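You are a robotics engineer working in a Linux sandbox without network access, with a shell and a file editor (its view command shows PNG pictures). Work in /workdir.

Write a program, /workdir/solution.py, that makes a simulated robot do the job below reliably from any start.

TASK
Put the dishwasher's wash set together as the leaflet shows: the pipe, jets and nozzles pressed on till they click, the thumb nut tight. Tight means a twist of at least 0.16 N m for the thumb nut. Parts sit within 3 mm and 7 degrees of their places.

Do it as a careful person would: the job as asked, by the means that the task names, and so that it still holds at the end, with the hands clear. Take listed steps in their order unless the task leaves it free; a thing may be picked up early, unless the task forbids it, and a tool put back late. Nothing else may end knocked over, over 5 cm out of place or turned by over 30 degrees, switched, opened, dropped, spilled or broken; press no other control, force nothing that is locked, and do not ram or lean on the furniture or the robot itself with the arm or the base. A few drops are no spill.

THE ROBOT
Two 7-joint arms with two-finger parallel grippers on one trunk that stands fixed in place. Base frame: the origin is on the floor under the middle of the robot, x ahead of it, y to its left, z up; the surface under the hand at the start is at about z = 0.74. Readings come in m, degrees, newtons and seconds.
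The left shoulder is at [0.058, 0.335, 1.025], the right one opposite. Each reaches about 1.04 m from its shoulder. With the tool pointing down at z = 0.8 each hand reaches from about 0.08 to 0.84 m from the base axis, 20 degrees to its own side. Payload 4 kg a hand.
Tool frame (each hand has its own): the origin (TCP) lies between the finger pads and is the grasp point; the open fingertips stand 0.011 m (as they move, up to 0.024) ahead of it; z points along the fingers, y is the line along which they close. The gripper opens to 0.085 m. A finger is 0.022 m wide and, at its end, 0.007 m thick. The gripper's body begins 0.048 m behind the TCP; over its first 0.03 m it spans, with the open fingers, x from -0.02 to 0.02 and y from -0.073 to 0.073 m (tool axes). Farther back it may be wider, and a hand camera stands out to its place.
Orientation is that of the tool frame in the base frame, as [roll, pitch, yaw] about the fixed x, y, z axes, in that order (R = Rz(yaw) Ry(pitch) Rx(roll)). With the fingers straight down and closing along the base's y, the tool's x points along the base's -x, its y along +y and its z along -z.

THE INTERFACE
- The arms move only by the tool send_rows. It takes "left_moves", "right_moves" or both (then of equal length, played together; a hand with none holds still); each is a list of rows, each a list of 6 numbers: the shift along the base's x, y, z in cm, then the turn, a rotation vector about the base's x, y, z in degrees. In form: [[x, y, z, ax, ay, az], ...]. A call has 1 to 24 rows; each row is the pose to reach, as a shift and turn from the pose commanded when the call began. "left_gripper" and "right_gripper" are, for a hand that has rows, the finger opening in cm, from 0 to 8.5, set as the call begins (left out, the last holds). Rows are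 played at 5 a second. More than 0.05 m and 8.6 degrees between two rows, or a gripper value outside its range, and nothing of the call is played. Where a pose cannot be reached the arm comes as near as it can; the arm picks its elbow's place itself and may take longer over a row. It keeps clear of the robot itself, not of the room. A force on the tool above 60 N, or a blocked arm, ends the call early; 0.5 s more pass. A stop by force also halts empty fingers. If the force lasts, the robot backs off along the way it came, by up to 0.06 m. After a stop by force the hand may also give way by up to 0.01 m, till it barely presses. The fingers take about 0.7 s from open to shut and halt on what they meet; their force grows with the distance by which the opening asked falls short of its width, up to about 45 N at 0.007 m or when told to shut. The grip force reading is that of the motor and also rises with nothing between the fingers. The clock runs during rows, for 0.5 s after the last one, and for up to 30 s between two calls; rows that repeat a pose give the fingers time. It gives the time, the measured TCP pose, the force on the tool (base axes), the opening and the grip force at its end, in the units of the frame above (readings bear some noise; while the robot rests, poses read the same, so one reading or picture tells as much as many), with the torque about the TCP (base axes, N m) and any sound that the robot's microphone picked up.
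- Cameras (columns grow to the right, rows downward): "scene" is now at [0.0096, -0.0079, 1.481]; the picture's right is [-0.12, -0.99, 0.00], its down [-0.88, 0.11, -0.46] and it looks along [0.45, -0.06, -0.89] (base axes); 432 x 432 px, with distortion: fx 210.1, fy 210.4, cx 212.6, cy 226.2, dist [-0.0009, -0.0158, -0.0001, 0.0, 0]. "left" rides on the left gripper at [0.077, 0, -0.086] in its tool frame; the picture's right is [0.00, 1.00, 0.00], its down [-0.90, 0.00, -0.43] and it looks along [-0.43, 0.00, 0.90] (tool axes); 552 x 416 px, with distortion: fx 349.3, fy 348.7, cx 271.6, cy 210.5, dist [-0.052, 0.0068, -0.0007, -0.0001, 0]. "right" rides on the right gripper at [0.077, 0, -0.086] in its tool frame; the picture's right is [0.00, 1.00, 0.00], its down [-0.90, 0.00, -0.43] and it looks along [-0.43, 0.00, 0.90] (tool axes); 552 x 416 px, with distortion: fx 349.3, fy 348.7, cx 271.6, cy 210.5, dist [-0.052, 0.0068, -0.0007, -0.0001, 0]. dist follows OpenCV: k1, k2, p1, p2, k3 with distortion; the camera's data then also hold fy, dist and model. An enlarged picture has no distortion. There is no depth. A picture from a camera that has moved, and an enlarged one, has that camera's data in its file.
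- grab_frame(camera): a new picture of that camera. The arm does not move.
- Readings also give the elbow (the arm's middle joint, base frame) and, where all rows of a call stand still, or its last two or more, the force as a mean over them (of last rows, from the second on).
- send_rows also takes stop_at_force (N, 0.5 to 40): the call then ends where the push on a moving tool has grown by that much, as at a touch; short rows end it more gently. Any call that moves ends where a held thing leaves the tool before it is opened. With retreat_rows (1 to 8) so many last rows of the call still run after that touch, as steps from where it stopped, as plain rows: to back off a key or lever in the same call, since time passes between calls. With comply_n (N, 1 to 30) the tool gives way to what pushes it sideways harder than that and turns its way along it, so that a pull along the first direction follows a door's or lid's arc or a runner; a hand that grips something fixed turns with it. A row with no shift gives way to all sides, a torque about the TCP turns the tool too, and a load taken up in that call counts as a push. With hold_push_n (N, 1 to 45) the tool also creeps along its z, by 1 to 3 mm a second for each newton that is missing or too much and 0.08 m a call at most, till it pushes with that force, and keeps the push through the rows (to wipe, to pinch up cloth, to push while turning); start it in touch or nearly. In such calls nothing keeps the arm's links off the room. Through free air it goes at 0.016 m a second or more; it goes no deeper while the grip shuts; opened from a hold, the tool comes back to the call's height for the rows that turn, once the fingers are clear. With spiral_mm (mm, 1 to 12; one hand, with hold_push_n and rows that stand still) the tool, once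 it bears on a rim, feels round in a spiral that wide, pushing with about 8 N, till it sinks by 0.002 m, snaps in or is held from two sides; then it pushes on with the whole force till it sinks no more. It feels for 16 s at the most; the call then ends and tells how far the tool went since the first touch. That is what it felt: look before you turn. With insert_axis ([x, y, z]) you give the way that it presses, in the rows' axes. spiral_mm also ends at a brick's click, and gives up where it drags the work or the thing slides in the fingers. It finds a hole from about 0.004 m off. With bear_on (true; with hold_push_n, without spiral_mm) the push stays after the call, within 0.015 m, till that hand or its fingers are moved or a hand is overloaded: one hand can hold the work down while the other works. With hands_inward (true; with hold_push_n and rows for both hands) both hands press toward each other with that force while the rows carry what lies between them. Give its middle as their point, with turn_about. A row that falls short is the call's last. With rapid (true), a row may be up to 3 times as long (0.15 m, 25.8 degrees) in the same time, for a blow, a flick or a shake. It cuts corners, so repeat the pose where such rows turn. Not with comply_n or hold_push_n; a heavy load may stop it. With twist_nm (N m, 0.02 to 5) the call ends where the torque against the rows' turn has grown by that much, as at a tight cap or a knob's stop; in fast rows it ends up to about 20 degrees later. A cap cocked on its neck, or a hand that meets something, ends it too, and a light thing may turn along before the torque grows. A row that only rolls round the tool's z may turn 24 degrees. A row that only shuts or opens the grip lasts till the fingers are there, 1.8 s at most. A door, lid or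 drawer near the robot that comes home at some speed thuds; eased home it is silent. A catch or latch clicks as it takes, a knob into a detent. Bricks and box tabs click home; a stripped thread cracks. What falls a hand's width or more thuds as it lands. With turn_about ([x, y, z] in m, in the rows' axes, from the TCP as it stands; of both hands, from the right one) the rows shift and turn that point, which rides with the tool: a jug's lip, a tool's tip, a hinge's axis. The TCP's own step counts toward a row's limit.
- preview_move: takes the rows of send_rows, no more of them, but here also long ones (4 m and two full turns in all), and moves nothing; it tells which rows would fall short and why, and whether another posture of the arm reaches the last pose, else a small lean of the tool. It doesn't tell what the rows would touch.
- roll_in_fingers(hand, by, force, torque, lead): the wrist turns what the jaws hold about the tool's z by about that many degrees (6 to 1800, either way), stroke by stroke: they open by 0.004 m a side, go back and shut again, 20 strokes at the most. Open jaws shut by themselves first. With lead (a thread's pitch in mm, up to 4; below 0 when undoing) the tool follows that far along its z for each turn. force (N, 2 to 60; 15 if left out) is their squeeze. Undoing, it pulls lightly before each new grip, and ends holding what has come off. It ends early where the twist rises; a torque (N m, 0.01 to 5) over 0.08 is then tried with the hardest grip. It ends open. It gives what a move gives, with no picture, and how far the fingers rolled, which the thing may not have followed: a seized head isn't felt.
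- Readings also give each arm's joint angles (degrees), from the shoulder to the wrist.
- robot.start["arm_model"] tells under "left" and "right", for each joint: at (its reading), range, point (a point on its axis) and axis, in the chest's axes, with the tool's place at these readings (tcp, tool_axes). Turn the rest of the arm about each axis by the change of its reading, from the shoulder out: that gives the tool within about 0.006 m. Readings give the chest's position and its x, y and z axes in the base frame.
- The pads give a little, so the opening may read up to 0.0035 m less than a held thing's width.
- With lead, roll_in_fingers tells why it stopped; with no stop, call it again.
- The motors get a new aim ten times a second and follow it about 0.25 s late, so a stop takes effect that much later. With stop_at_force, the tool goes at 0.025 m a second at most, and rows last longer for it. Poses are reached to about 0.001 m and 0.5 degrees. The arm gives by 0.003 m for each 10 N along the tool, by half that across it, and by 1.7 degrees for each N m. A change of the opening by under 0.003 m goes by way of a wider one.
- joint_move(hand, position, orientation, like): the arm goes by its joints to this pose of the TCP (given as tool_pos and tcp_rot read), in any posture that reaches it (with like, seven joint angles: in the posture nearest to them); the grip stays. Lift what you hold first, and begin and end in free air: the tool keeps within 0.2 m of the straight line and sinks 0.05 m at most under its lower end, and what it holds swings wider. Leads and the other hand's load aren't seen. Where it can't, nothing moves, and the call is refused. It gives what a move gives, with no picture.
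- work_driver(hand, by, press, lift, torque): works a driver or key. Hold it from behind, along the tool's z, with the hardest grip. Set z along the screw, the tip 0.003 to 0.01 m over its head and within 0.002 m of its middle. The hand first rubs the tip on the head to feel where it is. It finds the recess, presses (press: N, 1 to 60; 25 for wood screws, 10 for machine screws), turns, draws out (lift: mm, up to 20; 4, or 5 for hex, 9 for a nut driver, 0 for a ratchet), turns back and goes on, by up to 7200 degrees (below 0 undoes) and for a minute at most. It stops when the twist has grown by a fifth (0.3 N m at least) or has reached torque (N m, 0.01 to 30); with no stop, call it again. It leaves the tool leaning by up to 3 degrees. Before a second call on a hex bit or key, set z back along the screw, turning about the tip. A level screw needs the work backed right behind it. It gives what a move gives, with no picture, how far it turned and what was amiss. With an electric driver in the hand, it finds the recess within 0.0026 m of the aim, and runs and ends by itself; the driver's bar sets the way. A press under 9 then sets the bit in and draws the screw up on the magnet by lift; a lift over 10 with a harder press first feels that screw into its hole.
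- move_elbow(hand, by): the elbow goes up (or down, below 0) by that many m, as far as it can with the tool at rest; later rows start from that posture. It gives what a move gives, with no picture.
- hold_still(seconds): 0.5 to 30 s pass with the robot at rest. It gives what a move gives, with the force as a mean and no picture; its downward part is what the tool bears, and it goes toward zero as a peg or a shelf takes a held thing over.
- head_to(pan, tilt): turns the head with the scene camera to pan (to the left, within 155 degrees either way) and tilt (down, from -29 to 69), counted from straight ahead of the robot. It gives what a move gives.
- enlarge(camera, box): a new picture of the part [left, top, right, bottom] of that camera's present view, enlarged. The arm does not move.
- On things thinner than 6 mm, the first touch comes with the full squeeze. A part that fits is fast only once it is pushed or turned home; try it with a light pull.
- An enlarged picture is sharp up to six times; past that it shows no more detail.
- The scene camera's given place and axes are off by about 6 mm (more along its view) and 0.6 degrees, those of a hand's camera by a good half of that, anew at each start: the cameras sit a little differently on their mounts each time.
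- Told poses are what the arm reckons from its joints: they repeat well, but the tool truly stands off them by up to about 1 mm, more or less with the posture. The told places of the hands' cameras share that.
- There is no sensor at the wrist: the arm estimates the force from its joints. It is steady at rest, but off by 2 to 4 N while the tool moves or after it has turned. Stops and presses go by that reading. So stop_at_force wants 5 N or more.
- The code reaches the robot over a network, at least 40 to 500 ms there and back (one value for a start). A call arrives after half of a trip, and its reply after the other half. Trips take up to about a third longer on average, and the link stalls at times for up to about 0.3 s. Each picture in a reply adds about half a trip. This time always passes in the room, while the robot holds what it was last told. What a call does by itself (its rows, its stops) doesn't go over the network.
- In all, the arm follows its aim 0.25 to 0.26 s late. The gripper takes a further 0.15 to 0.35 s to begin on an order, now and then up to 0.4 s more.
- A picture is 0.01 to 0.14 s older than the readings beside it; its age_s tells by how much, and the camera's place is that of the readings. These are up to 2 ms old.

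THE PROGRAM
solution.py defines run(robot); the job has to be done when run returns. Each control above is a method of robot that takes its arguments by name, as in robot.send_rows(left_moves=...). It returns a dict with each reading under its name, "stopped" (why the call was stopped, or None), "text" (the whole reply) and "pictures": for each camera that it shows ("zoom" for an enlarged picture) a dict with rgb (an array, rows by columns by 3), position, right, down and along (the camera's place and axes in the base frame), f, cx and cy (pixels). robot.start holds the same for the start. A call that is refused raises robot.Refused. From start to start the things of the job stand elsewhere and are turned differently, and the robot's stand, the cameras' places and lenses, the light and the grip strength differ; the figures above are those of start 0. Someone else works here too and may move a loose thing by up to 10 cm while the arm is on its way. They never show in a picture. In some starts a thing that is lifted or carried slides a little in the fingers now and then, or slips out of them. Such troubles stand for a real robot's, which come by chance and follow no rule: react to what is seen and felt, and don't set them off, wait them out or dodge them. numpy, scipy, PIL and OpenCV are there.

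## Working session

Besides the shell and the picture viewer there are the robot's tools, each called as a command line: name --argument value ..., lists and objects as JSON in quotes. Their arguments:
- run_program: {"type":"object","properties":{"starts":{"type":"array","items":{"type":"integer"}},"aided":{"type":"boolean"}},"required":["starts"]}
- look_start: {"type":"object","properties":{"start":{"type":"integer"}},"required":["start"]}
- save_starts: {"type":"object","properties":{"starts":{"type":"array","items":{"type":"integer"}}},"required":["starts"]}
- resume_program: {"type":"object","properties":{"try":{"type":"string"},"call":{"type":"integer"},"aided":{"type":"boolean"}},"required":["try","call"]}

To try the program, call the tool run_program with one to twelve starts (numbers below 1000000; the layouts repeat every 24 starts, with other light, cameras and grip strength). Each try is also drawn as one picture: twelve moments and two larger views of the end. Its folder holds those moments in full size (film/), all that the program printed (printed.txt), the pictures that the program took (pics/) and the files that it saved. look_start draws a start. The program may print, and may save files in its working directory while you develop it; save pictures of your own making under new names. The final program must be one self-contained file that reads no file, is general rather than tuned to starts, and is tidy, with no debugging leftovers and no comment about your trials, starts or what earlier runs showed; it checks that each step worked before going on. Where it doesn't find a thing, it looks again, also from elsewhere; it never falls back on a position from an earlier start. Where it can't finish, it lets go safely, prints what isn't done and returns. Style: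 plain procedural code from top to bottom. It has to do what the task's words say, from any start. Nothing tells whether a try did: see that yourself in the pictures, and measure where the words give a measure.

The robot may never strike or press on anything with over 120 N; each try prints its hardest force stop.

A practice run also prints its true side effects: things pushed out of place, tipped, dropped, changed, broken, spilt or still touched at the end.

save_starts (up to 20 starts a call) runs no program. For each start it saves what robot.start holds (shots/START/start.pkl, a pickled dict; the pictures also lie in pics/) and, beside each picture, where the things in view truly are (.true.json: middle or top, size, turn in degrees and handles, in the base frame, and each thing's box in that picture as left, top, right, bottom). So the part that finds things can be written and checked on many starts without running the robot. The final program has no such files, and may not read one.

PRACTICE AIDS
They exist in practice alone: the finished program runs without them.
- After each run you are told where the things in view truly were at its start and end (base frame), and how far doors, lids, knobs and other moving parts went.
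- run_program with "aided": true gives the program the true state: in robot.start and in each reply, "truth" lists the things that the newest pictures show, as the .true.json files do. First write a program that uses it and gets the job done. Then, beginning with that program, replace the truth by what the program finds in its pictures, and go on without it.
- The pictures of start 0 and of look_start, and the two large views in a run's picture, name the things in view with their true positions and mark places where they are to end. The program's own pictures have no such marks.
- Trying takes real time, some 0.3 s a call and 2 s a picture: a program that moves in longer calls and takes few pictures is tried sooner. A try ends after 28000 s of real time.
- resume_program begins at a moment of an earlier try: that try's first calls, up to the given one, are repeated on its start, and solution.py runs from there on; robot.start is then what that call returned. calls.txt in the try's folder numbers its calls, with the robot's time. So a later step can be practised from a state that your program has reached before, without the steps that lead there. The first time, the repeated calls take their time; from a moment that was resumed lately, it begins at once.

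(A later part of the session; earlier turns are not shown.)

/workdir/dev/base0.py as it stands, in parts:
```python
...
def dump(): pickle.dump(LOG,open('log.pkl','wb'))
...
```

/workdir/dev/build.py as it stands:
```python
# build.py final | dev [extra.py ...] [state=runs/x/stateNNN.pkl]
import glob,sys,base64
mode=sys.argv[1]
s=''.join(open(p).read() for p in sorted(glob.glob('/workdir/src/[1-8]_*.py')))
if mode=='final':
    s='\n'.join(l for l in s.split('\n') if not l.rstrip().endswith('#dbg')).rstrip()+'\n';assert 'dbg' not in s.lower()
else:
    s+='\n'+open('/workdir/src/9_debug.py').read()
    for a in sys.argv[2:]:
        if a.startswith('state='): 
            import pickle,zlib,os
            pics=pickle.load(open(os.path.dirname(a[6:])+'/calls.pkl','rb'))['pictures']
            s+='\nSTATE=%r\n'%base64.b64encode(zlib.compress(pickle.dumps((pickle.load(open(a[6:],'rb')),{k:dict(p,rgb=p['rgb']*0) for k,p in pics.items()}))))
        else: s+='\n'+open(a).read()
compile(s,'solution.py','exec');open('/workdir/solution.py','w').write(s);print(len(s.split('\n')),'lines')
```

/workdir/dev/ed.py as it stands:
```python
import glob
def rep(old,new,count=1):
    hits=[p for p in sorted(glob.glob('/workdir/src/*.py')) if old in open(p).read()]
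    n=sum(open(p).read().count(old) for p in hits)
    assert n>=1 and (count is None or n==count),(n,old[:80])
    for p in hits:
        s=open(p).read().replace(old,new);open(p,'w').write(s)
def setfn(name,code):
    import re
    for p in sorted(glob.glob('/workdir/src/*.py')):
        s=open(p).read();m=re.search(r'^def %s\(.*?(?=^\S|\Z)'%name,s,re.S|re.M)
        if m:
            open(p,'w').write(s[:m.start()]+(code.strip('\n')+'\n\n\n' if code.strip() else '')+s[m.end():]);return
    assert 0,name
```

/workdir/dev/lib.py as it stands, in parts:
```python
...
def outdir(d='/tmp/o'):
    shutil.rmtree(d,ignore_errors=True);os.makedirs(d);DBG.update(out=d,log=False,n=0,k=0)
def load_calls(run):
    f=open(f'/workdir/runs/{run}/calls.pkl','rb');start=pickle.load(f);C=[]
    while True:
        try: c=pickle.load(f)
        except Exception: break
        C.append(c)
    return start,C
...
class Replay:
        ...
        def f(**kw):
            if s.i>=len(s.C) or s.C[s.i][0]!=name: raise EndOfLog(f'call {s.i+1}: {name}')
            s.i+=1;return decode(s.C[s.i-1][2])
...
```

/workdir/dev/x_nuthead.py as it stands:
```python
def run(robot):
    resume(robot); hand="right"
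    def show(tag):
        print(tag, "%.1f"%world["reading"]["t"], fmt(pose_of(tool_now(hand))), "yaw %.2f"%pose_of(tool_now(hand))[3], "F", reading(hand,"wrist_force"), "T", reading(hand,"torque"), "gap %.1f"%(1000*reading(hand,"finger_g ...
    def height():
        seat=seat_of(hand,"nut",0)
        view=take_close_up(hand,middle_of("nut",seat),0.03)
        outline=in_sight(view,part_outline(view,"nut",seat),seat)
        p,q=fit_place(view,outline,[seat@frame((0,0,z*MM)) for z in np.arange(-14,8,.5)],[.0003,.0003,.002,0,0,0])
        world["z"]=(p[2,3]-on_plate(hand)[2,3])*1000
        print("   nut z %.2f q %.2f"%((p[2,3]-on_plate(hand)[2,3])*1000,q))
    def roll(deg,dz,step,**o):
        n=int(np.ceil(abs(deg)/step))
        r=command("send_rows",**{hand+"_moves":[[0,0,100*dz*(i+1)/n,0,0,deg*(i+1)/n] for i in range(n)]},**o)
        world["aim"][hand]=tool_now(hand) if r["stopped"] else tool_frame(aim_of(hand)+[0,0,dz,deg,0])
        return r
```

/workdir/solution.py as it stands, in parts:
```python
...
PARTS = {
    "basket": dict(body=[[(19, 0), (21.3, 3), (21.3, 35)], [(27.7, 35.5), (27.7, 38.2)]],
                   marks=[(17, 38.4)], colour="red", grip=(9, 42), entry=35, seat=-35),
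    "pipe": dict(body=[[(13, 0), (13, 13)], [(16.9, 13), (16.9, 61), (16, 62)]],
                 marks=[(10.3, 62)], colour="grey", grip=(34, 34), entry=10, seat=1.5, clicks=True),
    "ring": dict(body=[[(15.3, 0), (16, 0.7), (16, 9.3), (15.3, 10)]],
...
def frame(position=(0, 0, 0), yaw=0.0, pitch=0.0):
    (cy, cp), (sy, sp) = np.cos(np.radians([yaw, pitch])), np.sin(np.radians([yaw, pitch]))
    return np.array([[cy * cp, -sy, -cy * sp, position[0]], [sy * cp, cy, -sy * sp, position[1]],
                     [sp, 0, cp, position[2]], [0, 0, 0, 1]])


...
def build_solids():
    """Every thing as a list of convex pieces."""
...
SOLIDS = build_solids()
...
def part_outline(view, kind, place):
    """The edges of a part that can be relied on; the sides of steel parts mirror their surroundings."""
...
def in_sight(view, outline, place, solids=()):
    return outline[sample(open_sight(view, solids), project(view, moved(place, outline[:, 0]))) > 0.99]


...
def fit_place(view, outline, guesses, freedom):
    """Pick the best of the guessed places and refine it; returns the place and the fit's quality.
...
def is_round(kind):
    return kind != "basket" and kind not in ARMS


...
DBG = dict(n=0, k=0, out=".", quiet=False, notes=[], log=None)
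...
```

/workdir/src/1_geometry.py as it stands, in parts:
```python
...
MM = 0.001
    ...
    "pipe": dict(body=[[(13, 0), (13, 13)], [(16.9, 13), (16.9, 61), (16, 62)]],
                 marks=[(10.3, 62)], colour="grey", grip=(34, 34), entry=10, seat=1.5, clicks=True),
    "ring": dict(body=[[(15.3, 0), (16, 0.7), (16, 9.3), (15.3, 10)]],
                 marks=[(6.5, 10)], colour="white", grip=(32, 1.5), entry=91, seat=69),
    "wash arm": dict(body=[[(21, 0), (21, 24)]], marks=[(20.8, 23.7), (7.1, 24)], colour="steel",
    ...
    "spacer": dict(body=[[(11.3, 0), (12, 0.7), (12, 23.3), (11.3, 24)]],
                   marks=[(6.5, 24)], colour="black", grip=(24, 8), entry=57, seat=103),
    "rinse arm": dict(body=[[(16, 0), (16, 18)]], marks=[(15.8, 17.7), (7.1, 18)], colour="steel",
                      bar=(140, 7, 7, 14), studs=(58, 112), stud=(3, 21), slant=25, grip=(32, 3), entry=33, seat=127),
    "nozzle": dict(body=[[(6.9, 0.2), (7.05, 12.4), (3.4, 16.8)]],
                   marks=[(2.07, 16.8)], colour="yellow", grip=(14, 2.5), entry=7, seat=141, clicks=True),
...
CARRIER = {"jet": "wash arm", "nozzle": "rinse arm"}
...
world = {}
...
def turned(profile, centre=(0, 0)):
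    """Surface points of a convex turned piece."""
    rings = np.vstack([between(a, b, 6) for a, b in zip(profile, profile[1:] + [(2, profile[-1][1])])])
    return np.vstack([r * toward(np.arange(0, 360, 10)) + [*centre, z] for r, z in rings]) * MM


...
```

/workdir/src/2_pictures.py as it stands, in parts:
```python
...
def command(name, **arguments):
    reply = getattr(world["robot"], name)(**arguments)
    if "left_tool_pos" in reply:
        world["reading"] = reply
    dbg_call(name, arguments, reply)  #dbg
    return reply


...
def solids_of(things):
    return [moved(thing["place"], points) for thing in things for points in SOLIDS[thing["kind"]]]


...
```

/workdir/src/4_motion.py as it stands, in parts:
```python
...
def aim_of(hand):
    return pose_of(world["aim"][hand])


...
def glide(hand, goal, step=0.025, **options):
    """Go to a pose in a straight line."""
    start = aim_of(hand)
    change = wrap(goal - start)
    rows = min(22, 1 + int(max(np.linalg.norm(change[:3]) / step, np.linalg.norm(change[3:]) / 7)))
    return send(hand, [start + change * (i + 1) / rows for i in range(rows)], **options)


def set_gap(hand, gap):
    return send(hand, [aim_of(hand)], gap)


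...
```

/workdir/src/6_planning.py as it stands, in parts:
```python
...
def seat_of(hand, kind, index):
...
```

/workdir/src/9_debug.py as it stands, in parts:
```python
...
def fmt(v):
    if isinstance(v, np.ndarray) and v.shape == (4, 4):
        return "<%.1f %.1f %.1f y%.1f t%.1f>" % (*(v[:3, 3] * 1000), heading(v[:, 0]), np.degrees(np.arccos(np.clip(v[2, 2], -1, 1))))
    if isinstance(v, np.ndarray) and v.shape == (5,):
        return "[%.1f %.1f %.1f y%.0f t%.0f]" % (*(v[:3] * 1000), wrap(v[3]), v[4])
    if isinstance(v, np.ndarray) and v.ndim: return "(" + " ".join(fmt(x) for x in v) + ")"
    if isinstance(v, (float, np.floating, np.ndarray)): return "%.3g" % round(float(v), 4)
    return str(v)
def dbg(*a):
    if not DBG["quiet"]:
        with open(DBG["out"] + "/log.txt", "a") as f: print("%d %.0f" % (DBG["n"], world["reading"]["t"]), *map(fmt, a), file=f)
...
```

```bash
cd /workdir && head -32 runs/014_start6/printed.txt; grep -i -e crack -e heard runs/014_start6/log.txt | head; grep -n -i -e nut -e roll runs/007_start0/printed.txt | cut -c1-260 | tail -20; ls runs/014_start6/pics
```

```text
   nut z 153.05 q 0.94
   nut z 152.48 q 0.95
   nut z 152.10 q 0.98
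   nut z 151.28 q 0.95
   nut z 150.89 q 0.96
   nut z 150.04 q 0.95
   nut z 149.43 q 0.97
   nut z 148.80 q 0.96
   nut z 148.55 q 0.97
   nut z 147.46 q 0.95
   nut z 146.74 q 0.97
   nut z 146.32 q 0.95
state 60
step 683.9 [608.4 -107.4 967.6 y30 t-1] yaw 30.10 F [-0.1 -0.7 -1.2] T [ 0.05 -0.12  0.06] gap 26.8 32.6  
step 686.6 [608.4 -107.2 967.6 y-15 t-1] yaw -14.60 F [-0.3  0.9 -1. ] T [-0.18 -0.24  0.15] gap 26.8 33.0  
step 689.2 [608.3 -106.9 967.4 y-60 t-1] yaw -59.70 F [ 0.2  2.  -1.6] T [ 0.21 -0.2   0.19] gap 26.8 33.0  
step 691.9 [608.6 -107.3 967.4 y-105 t-1] yaw -104.70 F [ 3.8  0.1 -0.7] T [0.05 0.   0.14] gap 26.8 32.9  
 open 693.4 [607.9 -107.0 967.7 y-105 t-1] yaw -105.10 F [ 0.9 -0.8 -0.5] T [0.22 0.18 0.01] gap 38.0 0.0  
   nut z 146.22 q 0.95
step 702.1 [608.9 -107.2 967.7 y30 t-1] yaw 30.30 F [ 1.9 -0.4  0.6] T [-0.06 -0.12  0.22] gap 26.8 32.7  
step 704.8 [607.4 -107.3 967.2 y-15 t-1] yaw -14.70 F [-1.5 -0.3 -0.8] T [-0.09 -0.01  0.24] gap 26.8 32.7  
step 707.4 [608.3 -106.9 967.0 y-60 t-1] yaw -59.70 F [ 1.   0.7 -0.7] T [-0.03  0.01  0.18] gap 26.8 32.6  
step 710.1 [608.3 -107.6 966.9 y-105 t-1] yaw -104.80 F [ 1.6 -1.7 -0.3] T [0.07 0.02 0.3 ] gap 26.8 33.2  
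 open 711.9 [607.9 -107.1 966.9 y-105 t-1] yaw -104.80 F [ 1.8  0.4 -0.7] T [-0.03  0.34  0.1 ] gap 38.0 0.0  
   nut z 146.17 q 0.95
step 720.5 [608.2 -107.8 966.3 y30 t-1] yaw 30.20 F [ 1.8 -1.3 -1.2] T [0.23 0.12 0.13] gap 26.8 32.5  
step 723.1 [608.0 -107.4 966.0 y-15 t-1] yaw -14.80 F [-0.8 -0.3 -0.7] T [ 0.06 -0.16  0.3 ] gap 26.8 33.0  
step 725.8 [608.4 -107.2 966.0 y-60 t-1] yaw -59.80 F [-0.1 -0.5 -1.4] T [ 0.05 -0.16  0.19] gap 26.8 32.5  
step 728.5 [608.5 -107.9 965.3 y-105 t-1] yaw -104.80 F [ 1.5 -1.6  0.2] T [0.17 0.09 0.19] gap 26.8 33.2  
 open 730.0 [608.1 -106.9 965.2 y-105 t-1] yaw -104.90 F [ 0.1  0.4 -0.7] T [ 0.1  -0.02  0.01] gap 38.0 0.0  
   nut z 146.05 q 0.95
step 738.8 [608.4 -107.7 965.4 y30 t-1] yaw 30.30 F [ 0.6 -0.3 -0.7] T [-0.06 -0.05  0.2 ] gap 26.8 32.4  
50:roll 475.6 [517.7, -111.4, 966.9] F [-2.5, 1.0, -4.2] gap 42.2  ['stops so far: 1, the hardest at 72 N', 'fingers rolled: 960.0', 'strokes: 6']
52:roll 536.1 [517.2, -110.6, 963.7] F [-2.5, 1.9, -4.5] gap 40.7  ['stops so far: 1, the hardest at 72 N', 'fingers rolled: 720.0', 'strokes: 5']
54:roll 591.0 [517.5, -110.6, 961.2] F [-1.6, -1.2, -0.8] gap 40.7 the twist at the wrist rose to the torque asked for ['stops so far: 1, the hardest at 72 N', 'fingers rolled: 487.0', 'strokes: 5']
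324_zoom.json
324_zoom.png
329_zoom.json
329_zoom.png
334_zoom.json
334_zoom.png
340_zoom.json
340_zoom.png
345_zoom.json
345_zoom.png
350_zoom.json
350_zoom.png
356_zoom.json
356_zoom.png
361_zoom.json
361_zoom.png
366_zoom.json
366_zoom.png
372_zoom.json
372_zoom.png
377_zoom.json
377_zoom.png
382_zoom.json
382_zoom.png
391_zoom.json
391_zoom.png
399_zoom.json
399_zoom.png
408_zoom.json
408_zoom.png
416_zoom.json
416_zoom.png
425_zoom.json
425_zoom.png
433_zoom.json
433_zoom.png
```

```bash
cd /workdir && tail -3 runs/014_start6/calls.txt | cut -c1-200; sed -n '338,380p' runs/014_start6/calls.txt | cut -c1-60 | paste - - - ; ls runs/014_start6/state*; grep -c . runs/011_start6/calls.txt; sed -n '1,4p' runs/014_start6/calls.txt | cut -c1-100; grep -n "=====" runs/014_start6/log.txt
```

```text
384 785.6 s enlarge
385 789.7 s send_rows
386 791.2 s send_rows
338 681.2 s send_rows	339 683.9 s send_rows	340 686.6 s send_rows
341 689.2 s send_rows	342 691.9 s send_rows	343 693.4 s send_rows
344 693.7 s enlarge	345 697.8 s send_rows	346 699.5 s send_rows
347 702.1 s send_rows	348 704.8 s send_rows	349 707.4 s send_rows
350 710.1 s send_rows	351 711.9 s send_rows	352 712.3 s enlarge
353 716.4 s send_rows	354 717.8 s send_rows	355 720.5 s send_rows
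356 723.1 s send_rows	357 725.8 s send_rows	358 728.5 s send_rows
359 730.0 s send_rows	360 730.4 s enlarge	361 734.4 s send_rows
362 736.1 s send_rows	363 738.8 s send_rows	364 741.4 s send_rows
365 744.1 s send_rows	366 746.8 s send_rows	367 748.4 s send_rows
368 748.8 s enlarge	369 752.9 s send_rows	370 754.5 s send_rows
371 757.2 s send_rows	372 759.9 s send_rows	373 762.7 s send_rows
374 765.3 s send_rows	375 766.8 s send_rows	376 767.2 s enlarge
377 771.3 s send_rows	378 772.9 s send_rows	379 775.6 s send_rows
380 778.3 s send_rows		
runs/014_start6/state060.pkl
278
1 0.2 s grab_frame
2 1.9 s head_to
3 6.0 s send_rows
4 10.5 s send_rows
12:60 681 ===== near
```

```bash
cd /workdir && (cat dev/x_nuthead.py; cat <<'E'
    roll(-10,0,5); show("pre")
    for tw,deg,step in [(0.3,110,5),(0.3,10,1),(0.4,10,1),(0.5,10,1),(0.7,10,1),(0.3,10,5),(0.5,20,5),(0.2,10,1),(0.15,10,1)]:
        roll(-deg,0,step,twist_nm=tw); show("tw %.2f step %d"%(tw,step))
    command("hold_still",seconds=1); show("still")
    command("hold_still",seconds=1); show("still")
    print(world["reading"]["text"])
    set_gap(hand,0.038); show(" open"); height()
    command("hold_still",seconds=1); show("still")
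    roll(90,0,23)
    for tq in (0.25,0.4,0.8):
        r=command("roll_in_fingers",hand=hand,by=200,force=20,torque=tq,lead=1.25); show("roll %.2f"%tq); print(r["text"][-170:].replace("\n"," | "))
E
) > dev/x_nut3.py; cp runs/011_start6/calls.pkl /tmp/calls.pkl; cp runs/014_start6/state060.pkl /tmp/; python dev/build.py dev dev/x_nut3.py state=/tmp/state060.pkl
```

```text
1476 lines
```

resume_program --try "014_start6" --call 338

```text
start 6: the program ran to its end; ended at 766 s after 19 calls; force stops 0; side effects: none; picture: runs/015_start6/film.png
truly, at the start (base frame, m): sump plate middle [0.588, -0.107, 0.844], turned -90.0 degrees; filter basket middle [0.667, 0.3, 0.768], turned 56.0 degrees; filter basket middle [0.727, -0.551, 0.768], turned -113.0 degrees; bearing ring middle [0.619, 0.402, 0.745], turned 50.0 degrees; wash arm middle [0.716, 0.124, 0.752], turned -10.0 degrees; spacer middle [0.466, 0.205, 0.752], turned -172.0 degrees; rinse arm middle [0.548, -0.32, 0.75], turned -178.0 degrees; overflow pipe middle [0.669, -0.429, 0.771], turned 40.0 degrees; wash jet middle [0.83, 0.291, 0.748], turned -172.0 degrees; wash jet middle [0.824, 0.218, 0.748], turned -137.0 degrees; wash jet middle [0.74, 0.211, 0.748], turned -127.0 degrees; rinse nozzle middle [0.757, -0.215, 0.748], turned -146.0 degrees; rinse nozzle middle [0.424, -0.037, 0.748], turned -109.0 degrees; rinse nozzle middle [0.587, -0.377, 0.748], turned -116.0 degrees; rinse nozzle middle [0.744, -0.328, 0.748], turned 46.0 degrees; thumb nut middle [0.427, -0.377, 0.748], turned -114.0 degrees
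truly, at the end (base frame, m): sump plate middle [0.588, -0.107, 0.844], turned -90.0 degrees; filter basket middle [0.547, 0.003, 0.782], turned -90.0 degrees; filter basket middle [0.549, -0.217, 0.782], turned -90.0 degrees; wash arm middle [0.608, -0.107, 0.88], turned -96.0 degrees; spacer middle [0.608, -0.107, 0.904], turned 155.0 degrees; rinse arm middle [0.608, -0.107, 0.926], turned -7.0 degrees; overflow pipe middle [0.53, -0.108, 0.821], turned 85.0 degrees; wash jet middle [0.622, 0.017, 0.893], turned 105.0 degrees; wash jet middle [0.594, -0.231, 0.893], turned -97.0 degrees; wash jet middle [0.601, -0.171, 0.893], turned 174.0 degrees; wash jet middle [0.616, -0.042, 0.893], turned -149.0 degrees; rinse nozzle middle [0.666, -0.114, 0.939], turned -139.0 degrees; rinse nozzle middle [0.551, -0.1, 0.938], turned -142.0 degrees; rinse nozzle middle [0.497, -0.093, 0.939], turned -78.0 degrees; thumb nut middle [0.608, -0.107, 0.943], turned -83.0 degrees; leaflet middle [1.009, 0.025, 0.873], turned -87.0 degrees
 amount asked; th 
tw 0.15 step 1 701.2 [608.6 -107.4 967.4 y-60 t-1] yaw -60.10 F [-0.9  0.1  0. ] T [-0.01 -0.06 -0.18] gap 26.8 32.8 stopped in row 3 (right hand): the torque grew by the amount asked; th 
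still 703.1 [608.6 -107.5 967.4 y-60 t-1] yaw -60.10 F [-0.9  0.3  0. ] T [-0.02 -0.01 -0.25] gap 26.8 32.9  
still 705.0 [608.6 -107.5 967.4 y-60 t-1] yaw -60.00 F [-0.5  0.5  0.2] T [-0.01  0.04 -0.28] gap 26.8 33.0  
t: 705.0
left_tool_pos: [0.4242, 0.3889, 1.0287]
left_tcp_rot: [179.8, 0.0, -12.9]
left_wrist_force: [2.4, 0.7, 1.5]
left_mean force: [2.45, 0.9, 1.43]
left_torque: [-0.01, 0.32, -0.13]
left_finger_gap: 0.0852
left_finger_force: 0.0
left_joint angles: [29.3, 11.7, 47.3, 100.2, -9.1, 72.2, 33.2]
left_elbow: [0.142, 0.293, 1.4359]
right_tool_pos: [0.6086, -0.1075, 0.9674]
right_tcp_rot: [-179.9, 0.9, -60.0]
right_wrist_force: [-0.5, 0.5, 0.2]
right_mean force: [-0.83, 0.41, 0.0]
right_torque: [-0.01, 0.04, -0.28]
right_finger_gap: 0.0268
right_finger_force: 33.0
right_joint angles: [5.1, 47.7, -39.7, 57.5, 27.5, 83.0, -97.9]
right_elbow: [0.368, -0.3091, 1.311]
chest position: [0.0002, 0.0001, 1.0248]
chest axes: [[1.0, 0.0, 0.0], [0.0, 1.0, 0.0], [0.0, 0.0, 1.0]]
head pan, tilt: [-7.3, 54.1]
 open 706.6 [608.7 -107.5 967.3 y-60 t-1] yaw -59.50 F [-0.8  0.1 -0.1] T [ 0.   -0.03 -0.03] gap 38.0 0.0  
   nut z 146.01 q 0.96
still 709.1 [608.7 -107.5 967.4 y-60 t-1] yaw -59.50 F [-0.7  0.8  0.2] T [-0.13 -0.05 -0.01] gap 38.0 0.1  
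roll 0.25 723.7 [608.4 -107.6 967.4 y29 t-1] yaw 29.10 F [-0.9  0.1  0.7] T [-0.05 -0.15  0.15] gap 41.2 0.0 the twist at the wrist rose to the torque asked for 
1.0, 0.0, 0.0], [0.0, 1.0, 0.0], [0.0, 0.0, 1.0]] | head pan, tilt: [-7.3, 54.1] | fingers rolled: 2.0 | strokes: 2 | stopped: the twist at the wrist rose to the torque asked for
roll 0.40 736.0 [608.6 -107.5 967.3 y28 t-1] yaw 28.00 F [-0.4  0.5  0.6] T [-0.07 -0.02  0.07] gap 41.2 0.1 the twist at the wrist rose to the torque asked for 
1.0, 0.0, 0.0], [0.0, 1.0, 0.0], [0.0, 0.0, 1.0]] | head pan, tilt: [-7.3, 54.1] | fingers rolled: 1.0 | strokes: 2 | stopped: the twist at the wrist rose to the torque asked for
roll 0.80 765.9 [608.1 -107.4 966.9 y18 t-1] yaw 17.70 F [-1.5 -0.2  0.2] T [ 0.05 -0.17  0.  ] gap 40.4 0.0 it turns too hard, or the strokes slip, at about 0.68 N m 
, 0.0], [0.0, 1.0, 0.0], [0.0, 0.0, 1.0]] | head pan, tilt: [-7.3, 54.1] | fingers rolled: 160.0 | strokes: 4 | stopped: it turns too hard, or the strokes slip, at about 0.68 N m
```

```bash
cd /workdir && head -10 runs/015_start6/printed.txt; grep -c heard runs/015_start6/log.txt; python - <<'E'
exec(open('/workdir/dev/lib.py').read())
start,C=load_calls('015_start6'); print(C[1][2]['stopped'])
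for s in (2,3,5,6):
    start,C=load_calls('011_start%d'%s); print(s,max(c[2].get('left_finger_force',0) for c in C),max(c[2].get('right_finger_force',0) for c in C))
E
```

```text
pre 682.5 [608.4 -107.4 967.8 y65 t-1] yaw 65.20 F [ 3.4 -1.1 -0.4] T [ 0.18 -0.1   0.09] gap 26.8 32.8  
tw 0.30 step 5 687.3 [608.9 -107.3 967.6 y-16 t-1] yaw -16.50 F [ 1.   0.8 -0.8] T [-0.27  0.14 -0.1 ] gap 26.8 31.9 stopped in row 18 (right hand): the torque grew by the amount asked; t 
tw 0.30 step 1 688.6 [608.7 -107.2 967.6 y-17 t-1] yaw -16.70 F [ 0.3 -0.5  0.2] T [0.11 0.03 0.13] gap 26.8 32.7 stopped in row 2 (right hand): the torque grew by the amount asked; th 
tw 0.40 step 1 690.0 [608.8 -107.2 967.6 y-17 t-1] yaw -17.10 F [-1.5  0.1 -0.2] T [-0.02 -0.21 -0.06] gap 27.2 32.7 stopped in row 3 (right hand): the torque grew by the amount asked; th 
tw 0.50 step 1 691.3 [608.7 -107.2 967.6 y-17 t-1] yaw -17.30 F [ 0.2  0.4 -0.2] T [ 0.07 -0.08  0.15] gap 27.2 33.0 stopped in row 3 (right hand): the torque grew by the amount asked; th 
tw 0.70 step 1 695.4 [608.6 -107.2 967.5 y-26 t-1] yaw -26.40 F [ 1.7 -0.2  1.7] T [-0.2   0.29  0.55] gap 28.4 32.6  
tw 0.30 step 5 696.7 [608.4 -107.1 967.4 y-37 t-1] yaw -36.70 F [-0.7  1.2 -0.6] T [-0.04 -0.14  0.37] gap 28.8 32.2  
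tw 0.50 step 5 698.3 [608.5 -107.2 967.3 y-57 t-1] yaw -57.00 F [ 0.   0.3 -0.6] T [-0.09  0.1  -0.14] gap 27.2 32.6  
tw 0.20 step 1 699.8 [608.7 -107.5 967.4 y-59 t-1] yaw -59.20 F [ 0.5 -0.8  0.4] T [ 0.23 -0.04 -0.05] gap 26.8 33.0 stopped in row 4 (right hand): the torque grew by the amount asked; th 
tw 0.15 step 1 701.2 [608.6 -107.4 967.4 y-60 t-1] yaw -60.10 F [-0.9  0.1  0. ] T [-0.01 -0.06 -0.18] gap 26.8 32.8 stopped in row 3 (right hand): the torque grew by the amount asked; th 
0
stopped in row 18 (right hand): the torque grew by the amount asked; the commanded pose is now the measured one
2 0.2 28.3
3 30.1 0.2
5 25.2 25.3
6 33.9 33.3
```

```bash
cd /workdir && (cat dev/x_nuthead.py; cat <<'E'
    show("pre")
    for k in range(3):
        glide(hand,aim_of(hand)+[0,0.005,0,0,0],stop_at_force=20); show("side")
        if world["reading"]["stopped"]: break
E
) > dev/x_nut3.py; python dev/build.py dev dev/x_nut3.py state=/tmp/state060.pkl
```

```text
1469 lines
```

resume_program --try "014_start6" --call 338

```text
start 6: the program ran to its end; ended at 685 s after 3 calls; force stops 0; side effects: lv nut is still touched; picture: runs/016_start6/film.png
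truly, at the start (base frame, m): sump plate middle [0.588, -0.107, 0.844], turned -90.0 degrees; filter basket middle [0.667, 0.3, 0.768], turned 56.0 degrees; filter basket middle [0.727, -0.551, 0.768], turned -113.0 degrees; bearing ring middle [0.619, 0.402, 0.745], turned 50.0 degrees; wash arm middle [0.716, 0.124, 0.752], turned -10.0 degrees; spacer middle [0.466, 0.205, 0.752], turned -172.0 degrees; rinse arm middle [0.548, -0.32, 0.75], turned -178.0 degrees; overflow pipe middle [0.669, -0.429, 0.771], turned 40.0 degrees; wash jet middle [0.83, 0.291, 0.748], turned -172.0 degrees; wash jet middle [0.824, 0.218, 0.748], turned -137.0 degrees; wash jet middle [0.74, 0.211, 0.748], turned -127.0 degrees; rinse nozzle middle [0.757, -0.215, 0.748], turned -146.0 degrees; rinse nozzle middle [0.424, -0.037, 0.748], turned -109.0 degrees; rinse nozzle middle [0.587, -0.377, 0.748], turned -116.0 degrees; rinse nozzle middle [0.744, -0.328, 0.748], turned 46.0 degrees; thumb nut middle [0.427, -0.377, 0.748], turned -114.0 degrees
truly, at the end (base frame, m): sump plate middle [0.588, -0.107, 0.844], turned -90.0 degrees; filter basket middle [0.547, 0.003, 0.782], turned -90.0 degrees; filter basket middle [0.549, -0.217, 0.782], turned -90.0 degrees; wash arm middle [0.608, -0.107, 0.88], turned -96.0 degrees; spacer middle [0.608, -0.107, 0.904], turned 155.0 degrees; rinse arm middle [0.608, -0.107, 0.926], turned -7.0 degrees; overflow pipe middle [0.53, -0.108, 0.821], turned 85.0 degrees; wash jet middle [0.622, 0.017, 0.893], turned 105.0 degrees; wash jet middle [0.594, -0.231, 0.893], turned -97.0 degrees; wash jet middle [0.601, -0.171, 0.893], turned 174.0 degrees; wash jet middle [0.616, -0.042, 0.893], turned -149.0 degrees; rinse nozzle middle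 [0.666, -0.114, 0.939], turned -139.0 degrees; rinse nozzle middle [0.551, -0.1, 0.938], turned -142.0 degrees; rinse nozzle middle [0.497, -0.093, 0.939], turned -77.0 degrees; rinse nozzle middle [0.719, -0.121, 0.939], turned 68.0 degrees; thumb nut middle [0.608, -0.107, 0.943], turned 7.0 degrees
pre 681.2 [608.4 -107.4 967.8 y75 t-1] yaw 75.10 F [ 2.9 -0.3 -0.8] T [0.09 0.07 0.05] gap 26.8 33.0  
side 682.3 [608.5 -107.2 967.8 y75 t-1] yaw 74.90 F [-0.8 -8.   0.7] T [-0.04 -0.03  0.07] gap 26.8 32.8  
side 683.4 [608.5 -106.9 967.8 y75 t-2] yaw 74.71 F [ -3.1 -14.8   1.2] T [-0.14 -0.12  0.01] gap 26.8 32.0  
side 684.4 [608.6 -106.8 967.9 y74 t-2] yaw 74.41 F [ -4.1 -19.8   2.9] T [-0.46  0.15  0.03] gap 26.8 33.1
```

```bash
cd /workdir && cat > dev/extract.py <<'E'
# replays a run with its own solution.py and stores every close-up fit
import sys,pickle,inspect,os
exec(open('/workdir/dev/lib.py').read())
for run in sys.argv[1:]:
    G={};exec(compile(open(f'/workdir/runs/{run}/solution.py').read(),'sol','exec'),G)
    G['DBG'].update(quiet=True,log=False)
    D={};orig=G['fit_place']
    def hook(view,outline,guesses,freedom,*a,**k):
        r=orig(view,outline,guesses,freedom,*a,**k);f=inspect.stack()[1]
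        if 'kind' in f.frame.f_locals:
            w={k:v for k,v in G['world'].items() if k not in('robot',)}
            D[G['DBG']['n'],f.function]=dict(run=run,n=G['DBG']['n'],fn=f.function,kind=f.frame.f_locals['kind'],view=view,place=r[0],q=r[1],world=pickle.loads(pickle.dumps(w)))
        return r
    G['fit_place']=hook
    start,C=load_calls(run)
    try: G['run'](Replay(start,C))
    except EndOfLog as e: print(e)
    os.makedirs('/workdir/data',exist_ok=True);pickle.dump(list(D.values()),open(f'/workdir/data/{run}.pkl','wb'));print(run,len(D))
E
time python dev/extract.py 010_start2 011_start2 011_start3 011_start5 011_start6
cat > /tmp/t.py <<'E'
exec(open('/workdir/dev/lib.py').read())
DBG['quiet']=True
D=[d for f in sorted(glob.glob('/workdir/data/*.pkl')) for d in pickle.load(open(f,'rb')) if d['fn'] in('measure_loose','measure_held')]
def test(kind,**ch):
    old=dict(PARTS[kind]);PARTS[kind].update(ch);SOLIDS.update(build_solids());Q=[];Z=[]
    for d in D:
        if d['kind']==kind and d['q']>.55:
            p=d['place'];v=d['view']
            s,q=fit_place(v,in_sight(v,part_outline(v,kind,p),p),[p],[.003,.003,.003,0,0,0 if is_round(kind) else 1])
            Q.append(q)
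            if d['fn']=='measure_loose': Z.append((s[2,3]-p[2,3])*1000)
    print(kind,ch,'q %.2f min %.2f'%(np.mean(Q),min(Q)),'dz',np.round(Z,1));PARTS[kind]=old
for k,h in(('ring',10),('spacer',24)):
    for m in([(6.5,h)],[(6.3,h-.8)],[(6.5,h-.7)],[(7.1,h)]): test(k,marks=m)
for m in([(10.3,62)],[(10,61.2)],[(10.3,61.2)],[(11,62)]): test('pipe',marks=m)
for k,r,h in(('wash arm',21,24),('rinse arm',16,18)):
    for a in((r-.2,h-.3),(r-.8,h),(r-.5,h-.3),(r,h-.8)):
        for b in((7.1,h),(6.4,h-.8)): test(k,marks=[a,b])
for k in('basket','jet','nozzle','nut'): test(k)
E
python /tmp/t.py
```

```text
not done wash arm 0
010_start2 15
not done basket 0
011_start2 3
not done basket 0
011_start3 4
not done nozzle 2
011_start5 58
011_start6 67
ring {'marks': [(6.5, 10)]} q 0.85 min 0.76 dz [-1.4 -0.5 -2.1]
ring {'marks': [(6.3, 9.2)]} q 0.99 min 0.96 dz [-1.4 -0.4 -2. ]
ring {'marks': [(6.5, 9.3)]} q 0.98 min 0.94 dz [-1.5 -0.5 -2.1]
ring {'marks': [(7.1, 10)]} q 0.83 min 0.76 dz [-1.3 -0.3 -1.9]
spacer {'marks': [(6.5, 24)]} q 0.77 min 0.73 dz [-0.3 -0.6]
spacer {'marks': [(6.3, 23.2)]} q 0.95 min 0.90 dz [-0.1 -0.6]
spacer {'marks': [(6.5, 23.3)]} q 0.94 min 0.91 dz [-0.6 -0.8]
spacer {'marks': [(7.1, 24)]} q 0.85 min 0.72 dz [ 0.1 -0.5]
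pipe {'marks': [(10.3, 62)]} q 0.86 min 0.71 dz [-0.1 -0.4 -0.5 -0.1]
pipe {'marks': [(10, 61.2)]} q 0.85 min 0.73 dz [1.2 0.4 0.1 0.6]
pipe {'marks': [(10.3, 61.2)]} q 0.93 min 0.84 dz [ 0.8  0.2 -0.   0.5]
pipe {'marks': [(11, 62)]} q 0.87 min 0.79 dz [ 0.2 -0.8  0.1  0.4]
wash arm {'marks': [(20.8, 23.7), (7.1, 24)]} q 0.89 min 0.71 dz [-3.7 -3.7 -4.5 -0.5 -1.9]
wash arm {'marks': [(20.8, 23.7), (6.4, 23.2)]} q 0.82 min 0.68 dz [-2.8 -3.1 -4.8 -0.9 -2.3]
wash arm {'marks': [(20.2, 24), (7.1, 24)]} q 0.87 min 0.72 dz [ 0.1  0.1 -0.6  1.6  0.4]
wash arm {'marks': [(20.2, 24), (6.4, 23.2)]} q 0.85 min 0.72 dz [ 0.5  0.6 -0.6  1.   1.5]
wash arm {'marks': [(20.5, 23.7), (7.1, 24)]} q 0.90 min 0.72 dz [-1.8 -1.9 -2.4  1.  -1.1]
wash arm {'marks': [(20.5, 23.7), (6.4, 23.2)]} q 0.83 min 0.60 dz [-0.7 -0.7 -2.4  0.2 -0.1]
wash arm {'marks': [(21, 23.2), (7.1, 24)]} q 0.87 min 0.68 dz [-4.9 -4.9 -4.3 -1.7 -3.3]
wash arm {'marks': [(21, 23.2), (6.4, 23.2)]} q 0.78 min 0.57 dz [-2.8 -3.  -3.8 -2.2 -3.5]
rinse arm {'marks': [(15.8, 17.7), (7.1, 18)]} q 0.89 min 0.85 dz [-4.5 -3.7]
rinse arm {'marks': [(15.8, 17.7), (6.4, 17.2)]} q 0.76 min 0.67 dz [-5.1 -3.7]
rinse arm {'marks': [(15.2, 18), (7.1, 18)]} q 0.89 min 0.85 dz [0.3 0.2]
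rinse arm {'marks': [(15.2, 18), (6.4, 17.2)]} q 0.85 min 0.81 dz [0.4 0. ]
rinse arm {'marks': [(15.5, 17.7), (7.1, 18)]} q 0.90 min 0.86 dz [-2.3 -1.7]
rinse arm {'marks': [(15.5, 17.7), (6.4, 17.2)]} q 0.81 min 0.79 dz [-2.3 -2.2]
rinse arm {'marks': [(16, 17.2), (7.1, 18)]} q 0.85 min 0.73 dz [-3.8 -2.1]
rinse arm {'marks': [(16, 17.2), (6.4, 17.2)]} q 0.80 min 0.68 dz [-3.5 -2.5]
basket {} q 0.89 min 0.78 dz [ 1.8  1.1  1.2  1.2  1.7  1.  -0.5  0.8]
jet {} q 1.00 min 0.97 dz [ 0.5  0.5  0.3  0.8 -1.1 -0.9 -1.1 -1.6]
nozzle {} q 1.00 min 0.97 dz [1.3 1.6 1.4 1.3 0.7 1.1 0.5]
nut {} q 0.97 min 0.95 dz [-1.5]
real	2m19.598s
user	2m32.414s
sys	0m3.579s
```

```bash
cd /workdir && cat > /tmp/e.py <<'E'
import sys;sys.path.insert(0,'/workdir/dev')
from ed import *
rep("marks=[(6.5, 10)]","marks=[(6.3, 9.2)]")
rep("[(15.3, 0), (16, 0.7), (16, 9.3), (15.3, 10)]","[(15.2, 0), (15.9, 0.8), (15.9, 9.2), (15.2, 10)]")
rep("marks=[(6.5, 24)]","marks=[(6.3, 23.2)]")
rep("marks=[(10.3, 62)]","marks=[(10.3, 61.3)]")
rep("(20.8, 23.7)","(20.25, 24)");rep("(15.8, 17.7)","(15.2, 18)")
rep("[(6.9, 0.2), (7.05, 12.4), (3.4, 16.8)]","[(6.95, 0.2), (7.09, 12.4), (3.4, 16.8)]")
E
python /tmp/e.py
cat > /tmp/t.py <<'E'
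exec(open('/workdir/dev/lib.py').read())
A=[d for f in sorted(glob.glob('/workdir/data/*.pkl')) for d in pickle.load(open(f,'rb'))]
D=[d for d in A if d['fn']=='measure_held' and d['kind'] in CARRIER]
for ch in (0.6,0.7,0.9,0.8):
  outdir();Q=[]
  for k,(r,h) in dict(jet=(4,7),nozzle=(3,7)).items():
    PARTS[k+' stud']=dict(body=[[(r,0),(r,h-ch),(r-ch,h)]],marks=[(r-ch,h)]);SOLIDS[k+' stud']=[turned(PARTS[k+' stud']['body'][0])]
  for i,d in enumerate(D):
    world.clear();world.update(d['world']);DBG['n']=i
    kind=d['kind'];v=d['view'];idx=4-world['needed'][kind];seat=seat_of(v['camera'],kind,idx)
    v=dict(v,robot=v['robot']+solids_of([d]))
    o=in_sight(v,part_outline(v,kind+' stud',seat),seat)
    G=[seat@frame((x*MM,y*MM,0)) for x in np.arange(-1.5,1.6,.5) for y in np.arange(-8,8.1,.4)]
    s,q=fit_place(v,o,G,[.001,.001,0,0,0,0])
    dbg('stud',q);Q.append(q)
    if ch==.8: print(d['run'],d['n'],kind,idx,len(o),fmt(np.linalg.inv(seat)@s),'%.2f'%q)
  print(ch,np.round(Q,2))
E
python /tmp/t.py; python - <<'E'
import glob,cv2,numpy as np
fs=sorted(glob.glob('/tmp/o/d*.jpg'));ims=[cv2.resize(cv2.imread(f)[10:160,200:350],None,fx=2,fy=2,interpolation=cv2.INTER_CUBIC) for f in fs]
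ims+=[ims[0]*0]*(-len(ims)%5)
cv2.imwrite('/tmp/a.png',np.vstack([np.hstack(ims[i:i+5]) for i in range(0,len(ims),5)]))
E
```

```text
0.6 [0.65 0.74 0.76 0.74 0.98 1.   0.99 0.39 0.84 1.   0.67 0.   0.81 0.95 0.95 1.  ]
0.7 [0.84 0.67 0.74 0.7  1.   1.   1.   0.42 0.85 0.95 0.69 0.   0.85 1.   1.   1.  ]
0.9 [0.71 0.7  0.74 0.61 1.   1.   1.   0.43 0.87 0.95 0.69 0.   0.81 1.   1.   1.  ]
011_start5 105 jet 0 96 <-0.0 0.7 0.0 y-0.0 t0.0> 0.78
011_start5 119 jet 1 96 <0.5 0.2 0.0 y-0.0 t0.0> 0.64
011_start5 133 jet 2 96 <-0.2 0.1 0.0 y-0.0 t0.0> 0.72
011_start5 147 jet 3 96 <0.4 -0.7 0.0 y0.0 t0.0> 0.62
011_start5 189 nozzle 0 96 <-0.4 0.1 0.0 y-0.0 t0.0> 1.00
011_start5 203 nozzle 1 96 <0.7 -0.2 0.0 y0.0 t0.0> 1.00
011_start5 217 nozzle 2 96 <-0.5 -1.0 0.0 y0.0 t0.0> 1.00
011_start5 223 nozzle 2 96 <1.3 0.8 0.0 y-0.0 t0.0> 0.46
011_start6 131 jet 0 61 <1.0 0.3 0.0 y-0.0 t0.0> 0.85
011_start6 145 jet 1 19 <1.5 4.6 0.0 y-0.0 t0.0> 0.89
011_start6 159 jet 2 16 <-0.0 1.0 0.0 y0.0 t0.0> 0.69
011_start6 173 jet 3 0 <-1.5 -8.0 0.0 y0.0 t0.0> 0.00
011_start6 217 nozzle 0 96 <0.7 1.8 0.0 y-0.0 t0.0> 0.84
011_start6 233 nozzle 1 82 <1.0 0.6 0.0 y-0.0 t0.0> 1.00
011_start6 247 nozzle 2 96 <0.3 0.2 0.0 y-0.0 t0.0> 1.00
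011_start6 261 nozzle 3 36 <0.6 1.4 0.0 y0.0 t0.0> 1.00
0.8 [0.78 0.64 0.72 0.62 1.   1.   1.   0.46 0.85 0.89 0.69 0.   0.84 1.   1.   1.  ]
```

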